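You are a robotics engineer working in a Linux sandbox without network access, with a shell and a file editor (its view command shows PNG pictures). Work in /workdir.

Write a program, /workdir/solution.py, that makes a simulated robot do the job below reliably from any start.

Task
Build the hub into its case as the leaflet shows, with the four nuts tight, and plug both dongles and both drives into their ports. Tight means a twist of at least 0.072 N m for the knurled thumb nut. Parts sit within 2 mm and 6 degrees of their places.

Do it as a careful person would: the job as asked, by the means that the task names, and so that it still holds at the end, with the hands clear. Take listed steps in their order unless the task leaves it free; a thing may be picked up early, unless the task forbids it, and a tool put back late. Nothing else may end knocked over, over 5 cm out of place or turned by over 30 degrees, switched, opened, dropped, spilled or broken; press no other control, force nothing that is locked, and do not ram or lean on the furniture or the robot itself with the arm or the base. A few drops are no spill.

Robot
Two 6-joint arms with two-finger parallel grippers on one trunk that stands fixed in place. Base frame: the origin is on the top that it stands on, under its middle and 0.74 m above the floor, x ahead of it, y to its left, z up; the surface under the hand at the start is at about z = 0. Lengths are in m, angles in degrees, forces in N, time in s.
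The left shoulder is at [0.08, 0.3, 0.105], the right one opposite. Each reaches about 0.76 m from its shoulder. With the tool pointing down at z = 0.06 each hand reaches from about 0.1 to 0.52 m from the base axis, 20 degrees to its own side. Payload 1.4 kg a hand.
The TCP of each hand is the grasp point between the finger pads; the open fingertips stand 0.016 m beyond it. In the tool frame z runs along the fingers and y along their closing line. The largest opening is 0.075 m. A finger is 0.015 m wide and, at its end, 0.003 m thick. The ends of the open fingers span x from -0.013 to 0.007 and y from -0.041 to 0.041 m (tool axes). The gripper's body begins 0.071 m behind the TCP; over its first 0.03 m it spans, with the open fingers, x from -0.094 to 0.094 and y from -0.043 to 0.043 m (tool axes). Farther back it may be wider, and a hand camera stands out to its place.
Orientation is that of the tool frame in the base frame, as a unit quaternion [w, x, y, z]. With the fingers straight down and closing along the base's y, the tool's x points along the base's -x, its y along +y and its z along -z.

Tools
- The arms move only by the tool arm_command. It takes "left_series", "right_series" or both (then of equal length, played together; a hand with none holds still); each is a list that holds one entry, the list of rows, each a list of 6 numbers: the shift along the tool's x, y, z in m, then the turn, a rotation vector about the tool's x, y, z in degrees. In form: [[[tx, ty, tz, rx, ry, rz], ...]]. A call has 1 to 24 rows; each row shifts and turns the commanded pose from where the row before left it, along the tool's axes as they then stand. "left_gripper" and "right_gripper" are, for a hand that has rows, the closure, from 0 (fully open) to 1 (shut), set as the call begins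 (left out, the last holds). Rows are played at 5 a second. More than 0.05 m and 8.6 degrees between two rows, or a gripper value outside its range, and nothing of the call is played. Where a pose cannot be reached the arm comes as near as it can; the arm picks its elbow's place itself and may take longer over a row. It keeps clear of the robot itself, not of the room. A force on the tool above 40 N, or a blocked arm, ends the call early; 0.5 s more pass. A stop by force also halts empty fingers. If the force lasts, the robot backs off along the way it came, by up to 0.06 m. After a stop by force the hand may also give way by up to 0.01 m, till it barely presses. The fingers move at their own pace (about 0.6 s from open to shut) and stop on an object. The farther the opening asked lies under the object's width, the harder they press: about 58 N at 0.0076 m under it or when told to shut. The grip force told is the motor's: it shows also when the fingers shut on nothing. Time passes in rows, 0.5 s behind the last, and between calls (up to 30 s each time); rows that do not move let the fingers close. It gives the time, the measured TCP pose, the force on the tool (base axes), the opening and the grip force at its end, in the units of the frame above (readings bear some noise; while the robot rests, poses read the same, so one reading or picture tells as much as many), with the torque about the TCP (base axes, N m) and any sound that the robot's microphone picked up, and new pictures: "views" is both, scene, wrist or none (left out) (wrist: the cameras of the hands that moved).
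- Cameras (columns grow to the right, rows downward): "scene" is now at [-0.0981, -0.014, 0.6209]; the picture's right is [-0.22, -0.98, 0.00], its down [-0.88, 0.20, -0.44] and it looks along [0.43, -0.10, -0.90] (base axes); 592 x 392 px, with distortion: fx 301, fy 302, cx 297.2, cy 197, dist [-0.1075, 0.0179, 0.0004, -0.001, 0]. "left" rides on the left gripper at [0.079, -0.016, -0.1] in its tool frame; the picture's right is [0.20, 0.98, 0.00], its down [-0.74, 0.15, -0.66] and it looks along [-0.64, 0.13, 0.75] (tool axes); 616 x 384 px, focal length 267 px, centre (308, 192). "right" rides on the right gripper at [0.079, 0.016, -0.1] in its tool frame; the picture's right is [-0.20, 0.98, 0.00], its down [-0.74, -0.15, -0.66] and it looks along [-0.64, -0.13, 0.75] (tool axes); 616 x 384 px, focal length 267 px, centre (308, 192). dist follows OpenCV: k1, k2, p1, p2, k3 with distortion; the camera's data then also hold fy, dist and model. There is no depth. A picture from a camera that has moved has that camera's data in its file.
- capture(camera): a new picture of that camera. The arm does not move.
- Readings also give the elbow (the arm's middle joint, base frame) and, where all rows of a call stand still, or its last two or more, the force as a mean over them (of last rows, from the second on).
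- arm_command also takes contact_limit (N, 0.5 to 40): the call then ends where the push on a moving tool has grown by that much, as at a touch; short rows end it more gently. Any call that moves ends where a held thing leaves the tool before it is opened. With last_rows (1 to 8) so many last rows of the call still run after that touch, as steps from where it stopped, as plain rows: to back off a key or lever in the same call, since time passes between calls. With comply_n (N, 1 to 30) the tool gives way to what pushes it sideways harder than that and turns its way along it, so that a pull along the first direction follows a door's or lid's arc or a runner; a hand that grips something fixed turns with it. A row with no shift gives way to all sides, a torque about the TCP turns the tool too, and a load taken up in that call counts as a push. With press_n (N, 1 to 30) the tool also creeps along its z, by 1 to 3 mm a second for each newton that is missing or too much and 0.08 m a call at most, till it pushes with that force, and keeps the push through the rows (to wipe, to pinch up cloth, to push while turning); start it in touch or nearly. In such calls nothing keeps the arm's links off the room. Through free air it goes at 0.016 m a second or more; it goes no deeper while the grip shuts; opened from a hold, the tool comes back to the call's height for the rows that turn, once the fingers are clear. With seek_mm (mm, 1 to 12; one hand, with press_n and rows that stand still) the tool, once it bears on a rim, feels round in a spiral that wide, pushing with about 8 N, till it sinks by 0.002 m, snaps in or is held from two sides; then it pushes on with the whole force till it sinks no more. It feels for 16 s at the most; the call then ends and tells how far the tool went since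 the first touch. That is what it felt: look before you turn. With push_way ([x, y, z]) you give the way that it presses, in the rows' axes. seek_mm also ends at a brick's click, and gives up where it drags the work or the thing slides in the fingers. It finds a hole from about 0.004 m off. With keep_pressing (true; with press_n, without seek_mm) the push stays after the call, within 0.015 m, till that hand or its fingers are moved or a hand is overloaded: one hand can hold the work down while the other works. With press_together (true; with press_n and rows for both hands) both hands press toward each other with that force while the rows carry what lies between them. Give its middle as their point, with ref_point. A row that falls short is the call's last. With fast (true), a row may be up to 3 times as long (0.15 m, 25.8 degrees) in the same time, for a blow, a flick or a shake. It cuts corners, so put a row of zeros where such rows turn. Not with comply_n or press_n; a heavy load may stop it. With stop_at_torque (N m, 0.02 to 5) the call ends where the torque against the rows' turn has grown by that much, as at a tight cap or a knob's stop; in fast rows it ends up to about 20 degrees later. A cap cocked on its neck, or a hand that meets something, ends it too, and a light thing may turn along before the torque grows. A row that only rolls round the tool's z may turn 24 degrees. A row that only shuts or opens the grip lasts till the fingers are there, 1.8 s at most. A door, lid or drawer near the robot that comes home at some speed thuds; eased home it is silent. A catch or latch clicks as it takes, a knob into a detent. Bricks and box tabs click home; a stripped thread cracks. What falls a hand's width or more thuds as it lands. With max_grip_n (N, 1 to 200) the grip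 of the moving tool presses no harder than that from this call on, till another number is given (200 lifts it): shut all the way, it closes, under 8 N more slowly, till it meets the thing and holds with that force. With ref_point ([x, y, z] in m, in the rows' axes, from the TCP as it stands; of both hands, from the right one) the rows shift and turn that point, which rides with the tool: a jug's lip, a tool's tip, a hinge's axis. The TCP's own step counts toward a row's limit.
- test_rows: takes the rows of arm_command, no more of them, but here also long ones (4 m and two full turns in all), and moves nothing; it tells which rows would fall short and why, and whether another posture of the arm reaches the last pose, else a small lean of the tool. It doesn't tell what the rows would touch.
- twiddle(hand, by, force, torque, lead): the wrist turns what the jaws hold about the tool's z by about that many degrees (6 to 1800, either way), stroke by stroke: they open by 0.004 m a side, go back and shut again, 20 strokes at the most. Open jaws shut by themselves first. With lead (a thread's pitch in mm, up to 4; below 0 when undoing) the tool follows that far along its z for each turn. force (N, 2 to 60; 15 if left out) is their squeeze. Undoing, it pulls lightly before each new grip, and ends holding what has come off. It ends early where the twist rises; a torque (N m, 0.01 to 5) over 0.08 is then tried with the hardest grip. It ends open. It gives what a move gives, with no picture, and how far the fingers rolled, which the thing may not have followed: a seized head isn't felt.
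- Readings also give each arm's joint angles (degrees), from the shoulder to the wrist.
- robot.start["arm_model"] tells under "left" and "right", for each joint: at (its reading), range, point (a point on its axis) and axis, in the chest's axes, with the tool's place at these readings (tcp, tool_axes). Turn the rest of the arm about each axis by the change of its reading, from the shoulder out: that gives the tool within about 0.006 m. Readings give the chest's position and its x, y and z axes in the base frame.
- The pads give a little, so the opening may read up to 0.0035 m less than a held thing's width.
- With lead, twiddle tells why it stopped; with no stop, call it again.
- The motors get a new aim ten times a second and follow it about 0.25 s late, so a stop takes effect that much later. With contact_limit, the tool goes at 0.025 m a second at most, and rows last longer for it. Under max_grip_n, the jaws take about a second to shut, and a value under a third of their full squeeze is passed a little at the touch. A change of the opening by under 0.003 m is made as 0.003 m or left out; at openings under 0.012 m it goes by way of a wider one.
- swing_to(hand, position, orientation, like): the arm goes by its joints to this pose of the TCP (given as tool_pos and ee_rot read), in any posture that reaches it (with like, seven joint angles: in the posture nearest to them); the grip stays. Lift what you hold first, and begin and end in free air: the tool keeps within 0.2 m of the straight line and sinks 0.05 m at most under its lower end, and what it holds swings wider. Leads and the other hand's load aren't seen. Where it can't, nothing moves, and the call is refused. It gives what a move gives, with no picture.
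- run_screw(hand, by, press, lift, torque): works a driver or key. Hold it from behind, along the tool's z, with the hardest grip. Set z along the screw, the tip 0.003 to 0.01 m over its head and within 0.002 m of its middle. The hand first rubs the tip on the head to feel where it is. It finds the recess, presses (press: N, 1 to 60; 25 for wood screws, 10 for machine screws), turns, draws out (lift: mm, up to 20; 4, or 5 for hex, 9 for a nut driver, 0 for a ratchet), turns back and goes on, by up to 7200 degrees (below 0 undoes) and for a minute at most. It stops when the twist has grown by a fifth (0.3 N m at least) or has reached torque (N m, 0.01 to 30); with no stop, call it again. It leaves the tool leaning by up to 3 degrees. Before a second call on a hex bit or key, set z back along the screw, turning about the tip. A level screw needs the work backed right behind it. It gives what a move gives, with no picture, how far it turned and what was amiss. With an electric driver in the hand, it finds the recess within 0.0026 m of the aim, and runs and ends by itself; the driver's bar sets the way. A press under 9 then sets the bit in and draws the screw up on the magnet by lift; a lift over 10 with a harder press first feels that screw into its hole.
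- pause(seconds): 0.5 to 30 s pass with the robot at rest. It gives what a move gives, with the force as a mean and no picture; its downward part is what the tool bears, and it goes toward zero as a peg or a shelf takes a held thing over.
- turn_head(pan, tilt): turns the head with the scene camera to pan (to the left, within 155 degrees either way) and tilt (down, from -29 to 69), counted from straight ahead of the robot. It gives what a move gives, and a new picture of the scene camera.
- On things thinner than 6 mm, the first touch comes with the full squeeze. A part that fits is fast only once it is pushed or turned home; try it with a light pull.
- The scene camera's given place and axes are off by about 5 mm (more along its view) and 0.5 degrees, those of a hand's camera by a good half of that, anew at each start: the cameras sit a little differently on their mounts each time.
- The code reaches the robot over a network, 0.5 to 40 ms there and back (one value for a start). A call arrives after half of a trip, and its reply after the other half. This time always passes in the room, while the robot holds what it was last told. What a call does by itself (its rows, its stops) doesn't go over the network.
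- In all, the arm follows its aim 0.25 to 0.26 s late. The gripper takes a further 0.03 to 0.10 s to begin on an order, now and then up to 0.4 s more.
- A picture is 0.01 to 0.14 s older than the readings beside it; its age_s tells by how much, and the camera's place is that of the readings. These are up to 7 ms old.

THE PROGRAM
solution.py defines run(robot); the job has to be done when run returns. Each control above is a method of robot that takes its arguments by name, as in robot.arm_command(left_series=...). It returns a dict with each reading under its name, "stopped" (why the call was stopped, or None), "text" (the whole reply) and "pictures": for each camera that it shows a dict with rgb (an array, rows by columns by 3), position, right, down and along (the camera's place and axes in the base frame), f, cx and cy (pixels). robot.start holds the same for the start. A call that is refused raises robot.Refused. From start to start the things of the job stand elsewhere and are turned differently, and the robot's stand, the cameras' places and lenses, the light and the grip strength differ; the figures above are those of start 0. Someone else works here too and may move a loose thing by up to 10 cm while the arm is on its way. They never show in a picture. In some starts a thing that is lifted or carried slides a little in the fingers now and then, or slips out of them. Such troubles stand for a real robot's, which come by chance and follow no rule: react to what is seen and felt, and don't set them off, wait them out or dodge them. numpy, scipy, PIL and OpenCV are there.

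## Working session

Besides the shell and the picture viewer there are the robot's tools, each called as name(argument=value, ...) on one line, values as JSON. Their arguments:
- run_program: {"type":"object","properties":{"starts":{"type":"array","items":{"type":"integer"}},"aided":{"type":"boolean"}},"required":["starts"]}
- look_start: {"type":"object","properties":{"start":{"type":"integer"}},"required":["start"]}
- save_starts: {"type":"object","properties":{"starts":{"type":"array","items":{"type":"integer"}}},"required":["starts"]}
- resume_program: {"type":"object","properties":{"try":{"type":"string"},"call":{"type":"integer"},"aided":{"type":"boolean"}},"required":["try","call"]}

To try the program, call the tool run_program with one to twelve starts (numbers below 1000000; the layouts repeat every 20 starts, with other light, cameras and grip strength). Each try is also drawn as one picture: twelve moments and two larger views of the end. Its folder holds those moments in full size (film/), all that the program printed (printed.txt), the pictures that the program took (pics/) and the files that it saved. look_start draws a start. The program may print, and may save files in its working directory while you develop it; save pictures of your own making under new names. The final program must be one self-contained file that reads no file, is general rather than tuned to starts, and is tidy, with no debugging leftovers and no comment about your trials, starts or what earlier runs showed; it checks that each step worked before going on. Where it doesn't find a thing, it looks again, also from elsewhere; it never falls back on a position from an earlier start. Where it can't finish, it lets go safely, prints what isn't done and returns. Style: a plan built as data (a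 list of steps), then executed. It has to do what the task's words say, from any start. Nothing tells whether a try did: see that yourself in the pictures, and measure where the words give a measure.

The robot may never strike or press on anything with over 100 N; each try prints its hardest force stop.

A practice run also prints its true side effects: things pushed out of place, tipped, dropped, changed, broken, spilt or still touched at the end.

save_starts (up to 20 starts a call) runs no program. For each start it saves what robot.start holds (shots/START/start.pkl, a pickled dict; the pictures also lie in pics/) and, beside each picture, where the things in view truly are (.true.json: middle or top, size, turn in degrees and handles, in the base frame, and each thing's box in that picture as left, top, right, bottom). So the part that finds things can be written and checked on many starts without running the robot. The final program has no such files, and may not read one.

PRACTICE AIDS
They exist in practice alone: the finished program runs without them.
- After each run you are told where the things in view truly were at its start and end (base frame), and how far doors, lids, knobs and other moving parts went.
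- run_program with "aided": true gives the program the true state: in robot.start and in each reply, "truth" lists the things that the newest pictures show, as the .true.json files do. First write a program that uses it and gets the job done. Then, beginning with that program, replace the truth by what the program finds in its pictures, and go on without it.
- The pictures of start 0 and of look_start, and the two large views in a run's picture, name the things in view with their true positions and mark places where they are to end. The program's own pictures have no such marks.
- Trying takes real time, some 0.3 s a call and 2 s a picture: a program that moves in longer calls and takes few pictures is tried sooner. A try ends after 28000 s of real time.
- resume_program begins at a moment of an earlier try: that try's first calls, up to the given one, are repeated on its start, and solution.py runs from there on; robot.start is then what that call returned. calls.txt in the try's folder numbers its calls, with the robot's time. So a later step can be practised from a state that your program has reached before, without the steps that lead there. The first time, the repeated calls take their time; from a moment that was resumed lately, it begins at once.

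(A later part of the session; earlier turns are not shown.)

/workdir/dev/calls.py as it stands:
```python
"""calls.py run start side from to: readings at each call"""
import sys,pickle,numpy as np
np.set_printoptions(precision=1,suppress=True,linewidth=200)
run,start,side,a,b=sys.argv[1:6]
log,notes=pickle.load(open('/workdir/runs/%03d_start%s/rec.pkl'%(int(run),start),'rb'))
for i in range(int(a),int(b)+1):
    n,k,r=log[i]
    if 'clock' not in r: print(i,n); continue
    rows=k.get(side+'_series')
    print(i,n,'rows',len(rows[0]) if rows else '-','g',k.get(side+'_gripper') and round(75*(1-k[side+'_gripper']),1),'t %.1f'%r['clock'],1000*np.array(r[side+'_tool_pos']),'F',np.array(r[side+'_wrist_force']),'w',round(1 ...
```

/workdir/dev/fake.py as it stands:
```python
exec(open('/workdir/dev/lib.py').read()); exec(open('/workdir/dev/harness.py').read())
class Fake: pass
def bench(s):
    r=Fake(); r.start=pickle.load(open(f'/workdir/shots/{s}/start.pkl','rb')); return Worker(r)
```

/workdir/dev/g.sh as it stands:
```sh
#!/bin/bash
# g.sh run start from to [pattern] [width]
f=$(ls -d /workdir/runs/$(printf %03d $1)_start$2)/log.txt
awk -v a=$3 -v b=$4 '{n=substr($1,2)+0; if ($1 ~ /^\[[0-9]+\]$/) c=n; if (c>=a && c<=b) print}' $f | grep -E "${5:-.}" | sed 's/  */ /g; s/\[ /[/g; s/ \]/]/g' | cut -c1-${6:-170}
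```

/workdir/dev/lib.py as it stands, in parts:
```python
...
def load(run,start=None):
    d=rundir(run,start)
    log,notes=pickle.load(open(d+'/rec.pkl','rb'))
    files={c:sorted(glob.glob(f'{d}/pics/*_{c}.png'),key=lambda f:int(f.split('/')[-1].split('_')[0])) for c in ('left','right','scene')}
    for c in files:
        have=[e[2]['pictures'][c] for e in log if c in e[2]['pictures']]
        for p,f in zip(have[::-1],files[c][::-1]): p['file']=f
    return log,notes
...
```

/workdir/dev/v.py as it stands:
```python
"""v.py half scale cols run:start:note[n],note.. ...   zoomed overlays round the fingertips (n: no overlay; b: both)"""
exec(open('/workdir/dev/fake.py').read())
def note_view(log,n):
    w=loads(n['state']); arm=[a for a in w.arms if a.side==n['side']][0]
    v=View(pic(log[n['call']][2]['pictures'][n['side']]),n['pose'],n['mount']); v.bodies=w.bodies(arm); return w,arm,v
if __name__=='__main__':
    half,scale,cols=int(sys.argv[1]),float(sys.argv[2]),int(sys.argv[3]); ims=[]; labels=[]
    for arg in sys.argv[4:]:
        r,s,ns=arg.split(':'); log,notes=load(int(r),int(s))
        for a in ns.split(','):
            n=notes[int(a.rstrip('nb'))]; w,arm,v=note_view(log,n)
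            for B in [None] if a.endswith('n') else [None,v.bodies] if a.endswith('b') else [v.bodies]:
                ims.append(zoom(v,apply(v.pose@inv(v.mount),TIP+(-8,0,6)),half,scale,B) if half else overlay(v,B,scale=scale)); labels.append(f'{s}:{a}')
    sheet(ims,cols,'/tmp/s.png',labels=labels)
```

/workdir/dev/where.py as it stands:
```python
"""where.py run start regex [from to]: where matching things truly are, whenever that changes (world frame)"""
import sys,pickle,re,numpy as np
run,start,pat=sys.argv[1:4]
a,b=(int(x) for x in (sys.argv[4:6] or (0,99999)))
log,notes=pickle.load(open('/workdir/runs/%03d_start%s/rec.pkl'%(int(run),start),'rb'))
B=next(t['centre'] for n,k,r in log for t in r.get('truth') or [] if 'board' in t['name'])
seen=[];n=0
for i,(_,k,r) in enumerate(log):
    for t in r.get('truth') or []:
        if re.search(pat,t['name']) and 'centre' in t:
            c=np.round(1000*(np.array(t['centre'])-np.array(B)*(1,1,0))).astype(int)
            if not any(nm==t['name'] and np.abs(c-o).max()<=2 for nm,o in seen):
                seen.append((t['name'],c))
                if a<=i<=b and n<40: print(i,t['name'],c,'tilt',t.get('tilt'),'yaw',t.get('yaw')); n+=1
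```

```bash
cd /workdir && dev/g.sh 36 26 1160 1230 . 190 | grep -v "None \['stops" | grep -v " look " | head -40; python dev/calls.py 36 26 left 1203 1211;  python dev/where.py 36 26 "case bottom|board|drive" 1100 1260
```

```text
[1163] locate red drive note 265 share 0.88 n 74 [2.16 65.27 43.53] [-0.08 -0.26 -0.42 0. 0. 0.]
[1163] confirm 0.88 74 [-0.26 0.09 -0.42]
[1163] CHECKPOINT 17
[1163] STEP 17 plug_in blue drive [-11.85 -65.5 12.45]
[1163] pick blue drive left [46. 155. 22.5] lean 0.0 yaw,tilt [-0. 10.] -> [-100. -50. 14.83] [30. 10.] merit -5.71
[1167] locate blue drive note 267 share 0.72 n 96 [46.6 155.74 22.5] [0.6 0.74 0. 0. 0. 0.44]
[1171] grip 6.9 15.0 43.3
[1173] load note 269 share 0.83 n 95 [0.05 0.03 11.47] [0.38 0.03 0.02 0. 0.25 0.]
[1176] load note 271 share 0.71 n 75 [-0.02 0.04 11.51] [0.07 0.01 -0.03 0. 0.48 0.]
[1179] grip 23.0 23.1 0.0
[1180] pick blue drive right [-99.07 -49.91 13.7] lean 0.0 yaw,tilt [30.18 25.] -> [-21.85 -65.5 43.95] [90. 25.] merit -3.51
[1186] locate blue drive note 273 share 0.9 n 101 [-99.48 -50.23 13.7] [-0.52 -0.07 0. 0. 0. 0.02]
[1191] grip 6.9 14.7 50.9
[1193] load note 275 share 0.94 n 65 [0.18 -0.08 14.98] [2.84 -0.08 0.17 -0. 0.3 -0.]
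[1197] load note 277 share 0.76 n 79 [0.12 -0.14 14.89] [0.02 -0.06 0.11 -0. 0.15 -0.]
[1200] approached [0.04 0.33 -0.07] trim [1.52 1.2 1.99]
[1200] peck 0.0 0.0
[1209] ! arm_command None ['heard: snap']
[1209] pushed [4.39 6.38 8.49 14.44] [14.43 -1.3 1.49 -0.35 -0.8 0.31] snap
[1210] ! arm_command stopped in row 23 (left hand): the force on the tool passed its limit at 40 N (the readings are from after the stop); the commanded pose is now the measured one ['stops 
[1210] TROUBLE in plug_in : the right arm did not get through
[1210] RETRY the right arm did not get through
[1218] load note 279 share 0.79 n 70 [0.07 -0.14 15.] [0.09 0. -0.08 0. -6.33 0.]
[1223] grip 23.4 23.4 0.1
[1224] pick blue drive right [-101.22 -53.3 13.7] lean 0.0 yaw,tilt [57.55 -5.] -> [-21.85 -65.5 43.95] [90. -5.] merit -5.53
[1226] locate blue drive note 281 share 0.34 n 174 [-106.29 -38.29 13.7] [9.94 12.33 0. 0. 0. -9.04]
1203 arm_command rows - g None t 2175.4 [258.7 455.5 190.6] F [ 0.6 -0.5 -0.6] w 23.1 0.0 
1204 arm_command rows 1 g None t 2176.2 [258.8 455.3 190.4] F [-0.1  1.1  0.8] w 23.1 0.0 
1205 arm_command rows 18 g 0.0 t 2180.3 [367.3 243.9  40.2] F [0.8 0.7 1.2] w 0.0 44.9 
1206 arm_command rows 8 g None t 2182.4 [368.1 243.3  27.1] F [-1.4  1.   3.5] w 0.0 44.5 
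1207 arm_command rows 21 g None t 2187.1 [366.2 243.   25.1] F [-0.5 -0.5 19.2] w 0.0 44.5 
1208 arm_command rows - g None t 2189.5 [365.4 243.3  25. ] F [-0.5  0.2 20. ] w 0.0 44.0 
1209 arm_command rows - g None t 2191.4 [364.6 243.3  25. ] F [-0.7  0.9 21.7] w 0.0 44.8 snap
1210 arm_command rows - g None t 2196.4 [367.2 243.5  28.2] F [ 0.3 -0.5  0.9] w 0.0 0.1 
1211 arm_command rows - g None t 2197.4 [367.1 243.5  28.1] F [0.3 0.2 1.1] w 0.0 0.0 
1117 long drive [  67 -155   26] tilt 90 yaw -90.0
1120 long drive [  66 -155   43] tilt 90 yaw -90.0
1121 long drive [ 1 64 64] tilt 90 yaw 180.0
1122 long drive [ 2 65 48] tilt 90 yaw 180.0
1125 long drive [ 1 60 47] tilt 91 yaw 180.0
1126 long drive [ 3 60 44] tilt 91 yaw 180.0
1128 long drive [ 4 56 44] tilt 91 yaw 180.0
1146 long drive [ 1 56 44] tilt 90 yaw -179.0
1148 long drive [ 2 53 44] tilt 90 yaw -180.0
1152 long drive [ 2 50 45] tilt 91 yaw -180.0
1154 long drive [ 2 45 46] tilt 91 yaw 180.0
1174 long drive [ 65 156  34] tilt 89 yaw -90.0
1175 long drive [-81 -40  29] tilt 90 yaw -61.0
1177 long drive [-82 -39  20] tilt 90 yaw -60.0
1178 long drive [-82 -41  16] tilt 90 yaw -60.0
1194 long drive [-83 -42  26] tilt 89 yaw -60.0
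1195 long drive [-24 -64  47] tilt 90 yaw 0.0
1198 long drive [-22 -63  44] tilt 90 yaw 0.0
1199 long drive [-21 -60  45] tilt 90 yaw 0.0
1201 long drive [-22 -55  45] tilt 89 yaw 0.0
1203 long drive [-21 -51  45] tilt 89 yaw 0.0
1207 long drive [ 2 47 43] tilt 91 yaw 180.0
1209 long drive [-21 -43  46] tilt 90 yaw 0.0
1213 long drive [-4 42 46] tilt 94 yaw -180.0
1213 long drive [-27 -50  51] tilt 89 yaw 1.0
1213 case bottom [-16  -4  48] tilt 4 yaw -90.0
1217 long drive [-27  25  51] tilt 86 yaw 150.0
1217 long drive [-91 -44  40] tilt 95 yaw -30.0
1217 case bottom [-59 -10  44] tilt 11 yaw -119.0
1219 long drive [-31  15  71] tilt 64 yaw 142.0
1219 long drive [-93 -41  27] tilt 116 yaw -36.0
1219 case bottom [-61 -13  47] tilt 29 yaw -122.0
1223 long drive [-28  24  66] tilt 71 yaw 140.0
1223 long drive [-92 -34  27] tilt 109 yaw -39.0
1223 case bottom [-59  -5  45] tilt 28 yaw -123.0
1224 long drive [-24  26  60] tilt 76 yaw 138.0
1224 long drive [-94 -30  29] tilt 105 yaw -44.0
1224 case bottom [-58  -2  43] tilt 24 yaw -126.0
1225 long drive [-23  33  60] tilt 76 yaw 137.0
1225 long drive [-94 -21  28] tilt 105 yaw -45.0
```

```bash
cd /workdir && dev/g.sh 36 32 1185 1226 . 190 | grep -v " look " | head -30; for x in "29 236 245" "29 1205 1215" "35 1190 1200" "21 845 854" "35 405 414"; do set -- $x; echo == $x; dev/g.sh 36 $1 $2 $3 "pick|locate|load|look|grip" 150; done
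```

```text
[1185] locate red drive note 260 share 0.86 n 69 [2.34 65.13 43.8] [-0.16 0.03 -0.15 0. 0. 0.]
[1185] confirm 0.86 69 [0.03 0.16 -0.15]
[1185] CHECKPOINT 17
[1185] STEP 17 plug_in blue drive [-11.85 -65.5 12.45]
[1185] pick blue drive left [46. 155. 22.5] lean 0.0 yaw,tilt [-0. 2.5] -> [-100. -50. 14.48] [-0. 2.5] merit -4.3
[1189] locate blue drive note 262 share 0.95 n 126 [46.13 154.62 22.5] [0.13 -0.38 0. 0. 0. 0.5]
[1194] grip 6.9 14.8 38.3
[1196] load note 264 share 0.93 n 99 [0.11 -0.05 11.42] [0.34 -0.05 -0.04 0. 0.53 0.]
[1199] load note 266 share 0.92 n 98 [0.01 -0.08 11.52] [0.1 -0.02 -0.09 0. 0.17 0.]
[1202] grip 22.8 23.2 0.1
[1203] pick blue drive right [-100.59 -51.31 13.7] lean 0.0 yaw,tilt [0.07 2.5] -> [-21.85 -65.5 43.95] [90. 2.5] merit -2.85
[1209] locate blue drive note 268 share 0.89 n 123 [-101.11 -51.07 13.7] [-0.52 0.24 0. 0. 0. -0.37]
[1213] grip 6.9 14.8 46.5
[1215] load note 270 share 0.9 n 89 [-0.84 -0.07 12.78] [0.16 -0.07 0. -0. 0.27 0.]
[1216] TROUBLE in fly : there is no way for the hand
[1216] RETRY there is no way for the hand
[1219] TROUBLE in fly : there is no way for the hand
[1219] RETRY there is no way for the hand
[1222] TROUBLE in fly : there is no way for the hand
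[1222] RETRY there is no way for the hand
[1225] TROUBLE in fly : there is no way for the hand
[1225] RETRY there is no way for the hand
== 29 236 245
[241] grip 50 53.6 29.6
[243] look right note 82 placed share 0.83 n 551 [0.35 0.14 -0.46 0.07 0.06 -0.11] [0.31 -0.21 0. 0. 0. 0.01]
[243] load note 83 share 0.61 n 280 [2.24 -0.03 15.97] [0.02 -0.03 0.02 0. -1.05 0.]
[244] TROUBLE in pick : the hub sits badly in the jaws
== 29 1205 1215
[1205] look right note 265 placed share 0.84 n 573 [2.21 1.37 0.63 -0.19 0.14 0.23] [0.62 -0.01 0. 0. 0. -0.12]
[1205] locate blue drive note 266 share 0.94 n 105 [46.46 152.11 22.5] [0.46 -2.89 0. 0. 0. -0.05]
[1211] grip 6.9 14.9 53.2
[1213] look right note 267 placed share 0.8 n 513 [-0.96 -0.32 -0.96 0.01 0.14 0.] [0.43 0.15 0. 0. 0. -0.53]
[1213] load note 268 share 0.92 n 72 [-2.62 0.01 13.81] [2.68 0.01 0.13 0. -0.43 0.]
[1214] TROUBLE in pick : the blue drive sits badly in the jaws
== 35 1190 1200
[1192] look right note 281 placed share 0.74 n 686 [1.34 -0.24 -0.4 -0.17 -0.14 -0.1] [0.2 0.6 0. 0. 0. -0.03]
[1192] locate dongle note 282 share 0.84 n 90 [70.24 -109.77 22.5] [0.24 0.23 0. 0. 0. -0.75]
[1196] grip 5.8 13.7 42.3
[1198] look right note 283 placed share 0.71 n 585 [0.02 0.39 -0.23 -0.11 -0.16 -0.03] [-0.17 0.25 0. 0. 0. 0.89]
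[1198] load note 284 share 0.67 n 45 [-1.71 -0.03 16.15] [5.83 -0.03 0.05 0. -0.46 0.]
[1199] TROUBLE in pick : the dongle sits badly in the jaws
== 21 845 854
[845] look right note 195 placed share 0.68 n 674 [-0.43 0.08 -0.1 -0.08 0.05 -0.13] [0.17 0.17 0. 0. 0. -0.85]
[845] locate nut note 196 share 0.73 n 46 [-124.14 -75.06 16.2] [-0.39 0. -0.19 0. 1.08 0.]
[850] grip 8 10.4 26.7
[852] look right note 197 placed share 0.72 n 707 [-0.63 -0.38 -1.67 -0.11 0.2 -0.09] [0.12 0.16 0. 0. 0. -0.66]
[852] load note 198 share 0.61 n 28 [-5.89 -0.02 14.48] [-0.02 0.01 0.42 0.02 0. -0.]
[853] TROUBLE in pick : the nut sits badly in the jaws
== 35 405 414
[406] look left note 137 placed share 0.7 n 395 [-0.01 0.21 -0.1 0.01 0.05 -0.06] [0.1 -0.06 0. 0. 0. -0.25]
[406] locate long spacer note 138 share 0.94 n 45 [-106. 46.32 13.95] [-0.48 0. -1.72 0. 0.22 0.]
[410] grip 2.5 6.4 27.3
[412] look left note 139 placed share 0.67 n 416 [-0.52 0.28 0.02 0.08 0.25 0.2] [0.25 -0.09 0. 0. 0. -0.35]
[412] load note 140 share 0.44 n 15 [-5.09 0.02 19.2] [0.02 0.01 9.3 3.09 -0. 0.]
[413] TROUBLE in pick : the long spacer sits badly in the jaws
```

```bash
cd /workdir && python dev/calls.py 36 26 right 1199 1214; python - <<'EOF'
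import pickle,numpy as np
np.set_printoptions(precision=1,suppress=True,linewidth=200)
log=pickle.load(open('/workdir/runs/036_start26/rec.pkl','rb'))[0]
for i in (1208,1209,1210,1211,1212):
    k=log[i][1]; S=[x for x in k if 'series' in x][0]; r=np.array(k[S][0]); print(i,S,len(r),r.sum(0)*(1000,1000,1000,1,1,1))
print(log[1210][2]['text'][:700])
EOF
```

```text
1199 arm_command rows 7 g None t 2166.7 [346.7 -31.5  64.1] F [-1.  -1.2  0. ] w 14.7 50.9 
1200 arm_command rows 7 g None t 2168.6 [346.1 -31.1  64.3] F [-1.5 -1.5 -0.9] w 14.7 50.8 
1201 arm_command rows 6 g None t 2170.3 [345.2 -25.7  65. ] F [-1.1 -2.2 -0.6] w 14.7 50.8 
1202 arm_command rows 11 g None t 2173.0 [346.5 -22.3  65.1] F [ 1.2 -3.4  1.7] w 14.7 51.2 
1203 arm_command rows 9 g None t 2175.4 [346.7 -19.8  65.4] F [-0.7 -7.5  1.1] w 14.7 51.6 
1204 arm_command rows - g None t 2176.2 [346.7 -19.8  65.4] F [-0.9 -8.4  1.8] w 14.7 51.0 
1205 arm_command rows - g None t 2180.3 [346.7 -19.5  65.3] F [-0.1 -7.6  1.1] w 14.7 50.7 
1206 arm_command rows - g None t 2182.4 [346.7 -19.4  65.3] F [-1.1 -7.3  1.6] w 14.7 51.0 
1207 arm_command rows - g None t 2187.1 [346.7 -18.6  65.3] F [-0.2 -7.1  1.8] w 14.7 50.6 
1208 arm_command rows 9 g None t 2189.5 [346.6 -16.9  64.7] F [ -1.  -11.4   1.5] w 14.7 50.6 
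1209 arm_command rows 7 g None t 2191.4 [346.9 -10.7  66.2] F [  0.7 -11.1   3.5] w 14.7 50.9 snap
1210 arm_command rows 24 g None t 2196.4 [346.3 -14.7  64.4] F [-0.3 -1.1  1. ] w 14.7 51.1 
1211 arm_command rows 2 g None t 2197.4 [346.3 -14.6  64.7] F [-0.4 -0.6  0.8] w 14.7 50.4 
1212 arm_command rows 6 g None t 2199.1 [348.1 -17.8  63.7] F [1.9 4.1 0.3] w 14.7 50.7 
1213 arm_command rows 4 g None t 2200.4 [342.6 -21.6  72.2] F [-0.3  0.7 -3.8] w 14.7 51.0 
1214 arm_command rows - g None t 2201.4 [342.7 -21.7  71.9] F [ 0.2  0.4 -4.2] w 14.7 50.8 
1208 right_series 9 [-17.4  -1.8   4.7   0.   -3.5  -1.7]
1209 right_series 7 [-13.8  -1.3   3.5  -0.1  -3.   -1.6]
1210 right_series 24 [ 57.3   6.4 -14.    0.1  13.1   6.2]
1211 right_series 2 [0. 0. 0. 0. 0. 0.]
1212 right_series 6 [12.7 -0.5 -6.4  0.  -0.1  0.1]
clock: 2196.4
left_tool_pos: [0.3672, 0.2435, 0.0282]
left_ee_rot: [0.135, 0.015, 0.991, -0.006]
left_wrist_force: [0.3, -0.5, 0.9]
left_wrist_torque: [0.01, -0.04, 0.02]
left_grip_width: 0.0
left_finger_force: 0.1
left_joint angles: [10.2, 8.0, 0.0, 117.9, 38.7, 91.8, 8.2]
left_elbow: [0.1158, 0.2901, 0.3661]
right_tool_pos: [0.3463, -0.0147, 0.0644]
right_ee_rot: [0.179, -0.684, 0.69, 0.156]
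right_wrist_force: [-0.3, -1.1, 1.0]
right_wrist_torque: [0.23, -0.12, 0.03]
right_grip_width: 0.0147
right_finger_force: 51.1
right_joint angles: [41.5, 18.1, 0.0, 98.1, 43.3, 71.2, -44.5]
right_elbow: [0.1372, -0.2319, 0.3561]
right joints allow a turn about the tool's z of: [170.0, -70.0]
chest posi
```

```bash
cd /workdir && python - <<'EOF'
import pickle,numpy as np,glob
np.set_printoptions(precision=0,suppress=True,linewidth=200)
n=0;mx=[]
for d in sorted(glob.glob('/workdir/runs/03[46]_start*')):
    log=pickle.load(open(d+'/rec.pkl','rb'))[0]
    for S in ('left','right'):
        cur=[]
        for i,(nm,k,r) in enumerate(log):
            if 'clock' not in r: continue
            F=r[S+'_wrist_force'][2]
            if F>12: cur.append((r['clock'],F,i))
            elif cur:
                c=np.array(cur); mx.append(c[:,1].max())
                if c[:,1].max()>21 or c[-1,0]-c[0,0]>25: print(d[-11:],S,int(c[0,2]),'t',c[:,0]-c[0,0],'F',c[:,1])
                cur=[]
print(len(mx),np.percentile(mx,[10,50,90,100]))
EOF
grep -h "pushed" runs/036_start*/log.txt | sed 's/  */ /g; s/\[ /[/g' | awk -F'[][]' '{print $4 "|" $7}' | awk -F'|' '{n=split($1,a," "); printf "%d:%s%s ", n, a[n], ($2 ~ /snap/ ? "s":"")}'
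```

```text
034_start20 left 1190 t [ 0.  2.  4. 10. 12.] F [18. 19. 19. 19. 21.]
034_start22 right 1093 t [ 0.  2.  4. 10. 11.] F [20. 20. 22. 20. 19.]
034_start23 left 1230 t [ 0.  2.  4.  9. 10.] F [18. 18. 20. 22. 19.]
036_start21 right 1034 t [ 0.  1.  3.  5. 10.] F [15. 20. 19. 22. 18.]
036_start24 left 1090 t [ 0.  2.  4.  9. 10.] F [19. 20. 22. 18. 17.]
036_start24 left 1185 t [ 0.  2.  4. 10. 12.] F [19. 18. 18. 18. 21.]
036_start26 left 1207 t [0. 2. 4.] F [19. 20. 22.]
036_start26 right 1230 t [ 0.  3.  5.  6.  8.  8. 10. 11.] F [16. 20. 23. 21. 23. 22. 12. 18.]
036_start29 left 1129 t [ 0.  1.  3.  5.  6. 12. 13.] F [22. 19. 18. 19. 22. 19. 19.]
036_start33 left 1328 t [ 0.  1.  3.  5.  7.  9. 10. 15. 18.] F [18. 19. 24. 19. 19. 19. 20. 19. 20.]
036_start38 left 1076 t [0. 2. 4. 9.] F [18. 22. 17. 19.]
86 [16. 20. 21. 24.]
4:10.09s 4:9.93s 1:-0.44 4:8.32s 4:10.83s 4:10.22s 1:-1.25 4:8.45s 4:11.64s 4:9.92s 4:9.05s 4:12.78s 1:0.39 1:0.61 4:10.51s 4:14.44s 1:0.44 4:10.47s 5:11.42s 4:10.25s 4:10.05s 2:7.02 1:0.11 1:-0.2 1:-0.1 1:-0.26 1:-0.07 1:0. 1:-0.03 1:0. 1:0.03 1:0.32 4:9.06s 4:7.8s 1:0.11 4:9.48s 1:0.61 1:0.75 4:10.98s 4:10.89s 2:1.07 4:11.59s 7:11.89 1:-10.01 7:9.56 7:15.85 6:16.58 6:16.03 1:19.8 1:19.5 1:22.33 2:24.06 7:18.96 1:18.82 7:19.6 1:14.36 1:20.28 1:16.39 5:29.15 1:19.91 1:20.19 1:19.05 4:11.65s 4:11.79s 4:9.88s 4:11.94s 4:11.08s 4:12.51s 4:8.24s 4:10.55s 4:10.33s 4:7.83s 1:-0.73 1:-0.61 1:-0.38 4:9.78s 4:8.27s 4:11.99s 4:9.69s 4:10.24s 4:9.66s 4:9.78s 
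```

```bash
cd /workdir && dev/g.sh 36 29 225 244 "pick|locate" 150; python dev/calls.py 36 29 right 235 244; dev/g.sh 36 35 1185 1192 "pick" 150;  python dev/calls.py 36 35 right 1191 1199; dev/g.sh 36 29 1200 1204 "pick" 150; python dev/calls.py 36 29 right 1204 1214; python dev/v.py 70 2.8 4 36:29:81b,83b,268b 36:35:284b
```

```text
[228] locate short spacer note 79 share 0.92 n 34 [13.97 23.43 35.74] [0.01 0.17 0.24 0. 0. 0.]
[228] pick hub right [0. 135. 24.8] lean 0.0 yaw,tilt [-0. 15.] -> [-10. 0. 40.3] [-0. 15.] merit -4.89
[234] locate hub note 81 share 0.61 n 339 [-0.21 134.98 24.8] [-0.21 -0.02 0. 0. 0. 0.2]
[244] TROUBLE in pick : the hub sits badly in the jaws
235 arm_command rows 9 g None t 559.8 [370.9  71.3  48.3] F [-0.6  1.2  0.4] w 61.6 0.0 
236 arm_command rows 9 g None t 562.2 [371.6  74.6  54.8] F [2.  0.7 0.4] w 61.6 0.1 
237 arm_command rows 9 g None t 564.6 [369.2  73.4  47.6] F [5.  6.  1.6] w 61.6 0.0 
238 arm_command rows 11 g None t 567.3 [371.   75.4  39.8] F [1.4 1.3 0.8] w 61.6 0.0 
239 arm_command rows 9 g None t 569.7 [369.2  72.6  31.6] F [2.6 2.3 1. ] w 61.6 0.1 
240 arm_command rows 9 g None t 572.1 [371.9  75.3  42.2] F [0.3 0.2 1.2] w 61.6 0.1 
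241 arm_command rows 1 g 50.0 t 573.0 [371.7  74.7  41.9] F [4.6 4.9 2.9] w 53.6 29.6 
242 arm_command rows 5 g None t 574.5 [371.4  74.4  41.1] F [2.9 4.5 4.5] w 53.6 29.4 
243 capture
244 arm_command rows 6 g None t 576.7 [370.8  72.6  50.9] F [-0.7 -1.8 -0.8] w 53.6 29.4 
[1187] pick dongle right [70. -110. 22.5] lean 0.0 yaw,tilt [-0. 38.] -> [1.85 -41.5 43.95] [90. 38.] merit -7.25
1191 arm_command rows 10 g 22.8 t 2243.6 [ 435.  -110.8   57.8] F [-0.7 -0.2  1. ] w 23.0 0.1 
1192 capture
1193 arm_command rows 10 g None t 2246.2 [ 435.  -110.5   50.8] F [ 0.  -0.6  1.1] w 23.0 0.1 
1194 arm_command rows 9 g None t 2248.6 [ 435.8 -110.6   49.5] F [-1.1 -0.8 -0.6] w 23.0 0.0 
1195 arm_command rows 11 g None t 2251.3 [ 435.6 -111.5   36.8] F [-1.  -0.3  0.2] w 23.0 0.1 
1196 arm_command rows 1 g 5.8 t 2252.2 [ 436.1 -112.1   37.3] F [-4.3 -3.2 -0.2] w 13.7 42.3 
1197 arm_command rows 3 g None t 2253.4 [ 437.1 -111.8   37.1] F [ 0.5 -0.4 -0.1] w 13.7 42.7 
1198 capture
1199 arm_command rows 6 g None t 2255.4 [ 435.9 -113.2   48.7] F [-0.7 -0.7 -1.6] w 13.7 42.0 
[1200] pick blue drive right [46. 155. 22.5] lean 0.0 yaw,tilt [-0. 25.] -> [-21.85 -65.5 43.95] [90. 25.] merit -5.72
1204 arm_command rows 21 g 23.9 t 2286.1 [417.6  94.3  55. ] F [1.7 1.5 0.2] w 23.9 0.0 
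1205 capture
1206 arm_command rows 11 g None t 2289.0 [412.5  90.1  34. ] F [-0.7 -2.6 -0.2] w 23.9 0.0 
1207 arm_command rows 10 g None t 2291.6 [414.5  91.4  45.6] F [-0.1 -1.7 -0.8] w 23.9 0.0 
1208 arm_command rows 11 g None t 2294.4 [414.1  91.1  31.6] F [ 2.7  2.9 -0.8] w 23.9 0.1 
1209 arm_command rows 9 g None t 2296.7 [415.   91.4  36.5] F [-0.6  0.7 -0.4] w 23.9 0.1 
1210 arm_command rows 9 g None t 2299.1 [414.3  90.3  31.7] F [-1.1 -0.7 -0.8] w 23.9 0.1 
1211 arm_command rows 1 g 6.9 t 2300.0 [415.2  91.   33.1] F [-2.7 -2.  -0.5] w 14.9 53.2 
1212 arm_command rows 3 g None t 2301.2 [415.7  90.6  32.9] F [-3.9 -6.1 -0.4] w 14.9 53.0 
1213 capture
1214 arm_command rows 6 g None t 2303.2 [415.6  90.7  51.1] F [-7.3 -7.7 -1.2] w 14.9 53.1 
```

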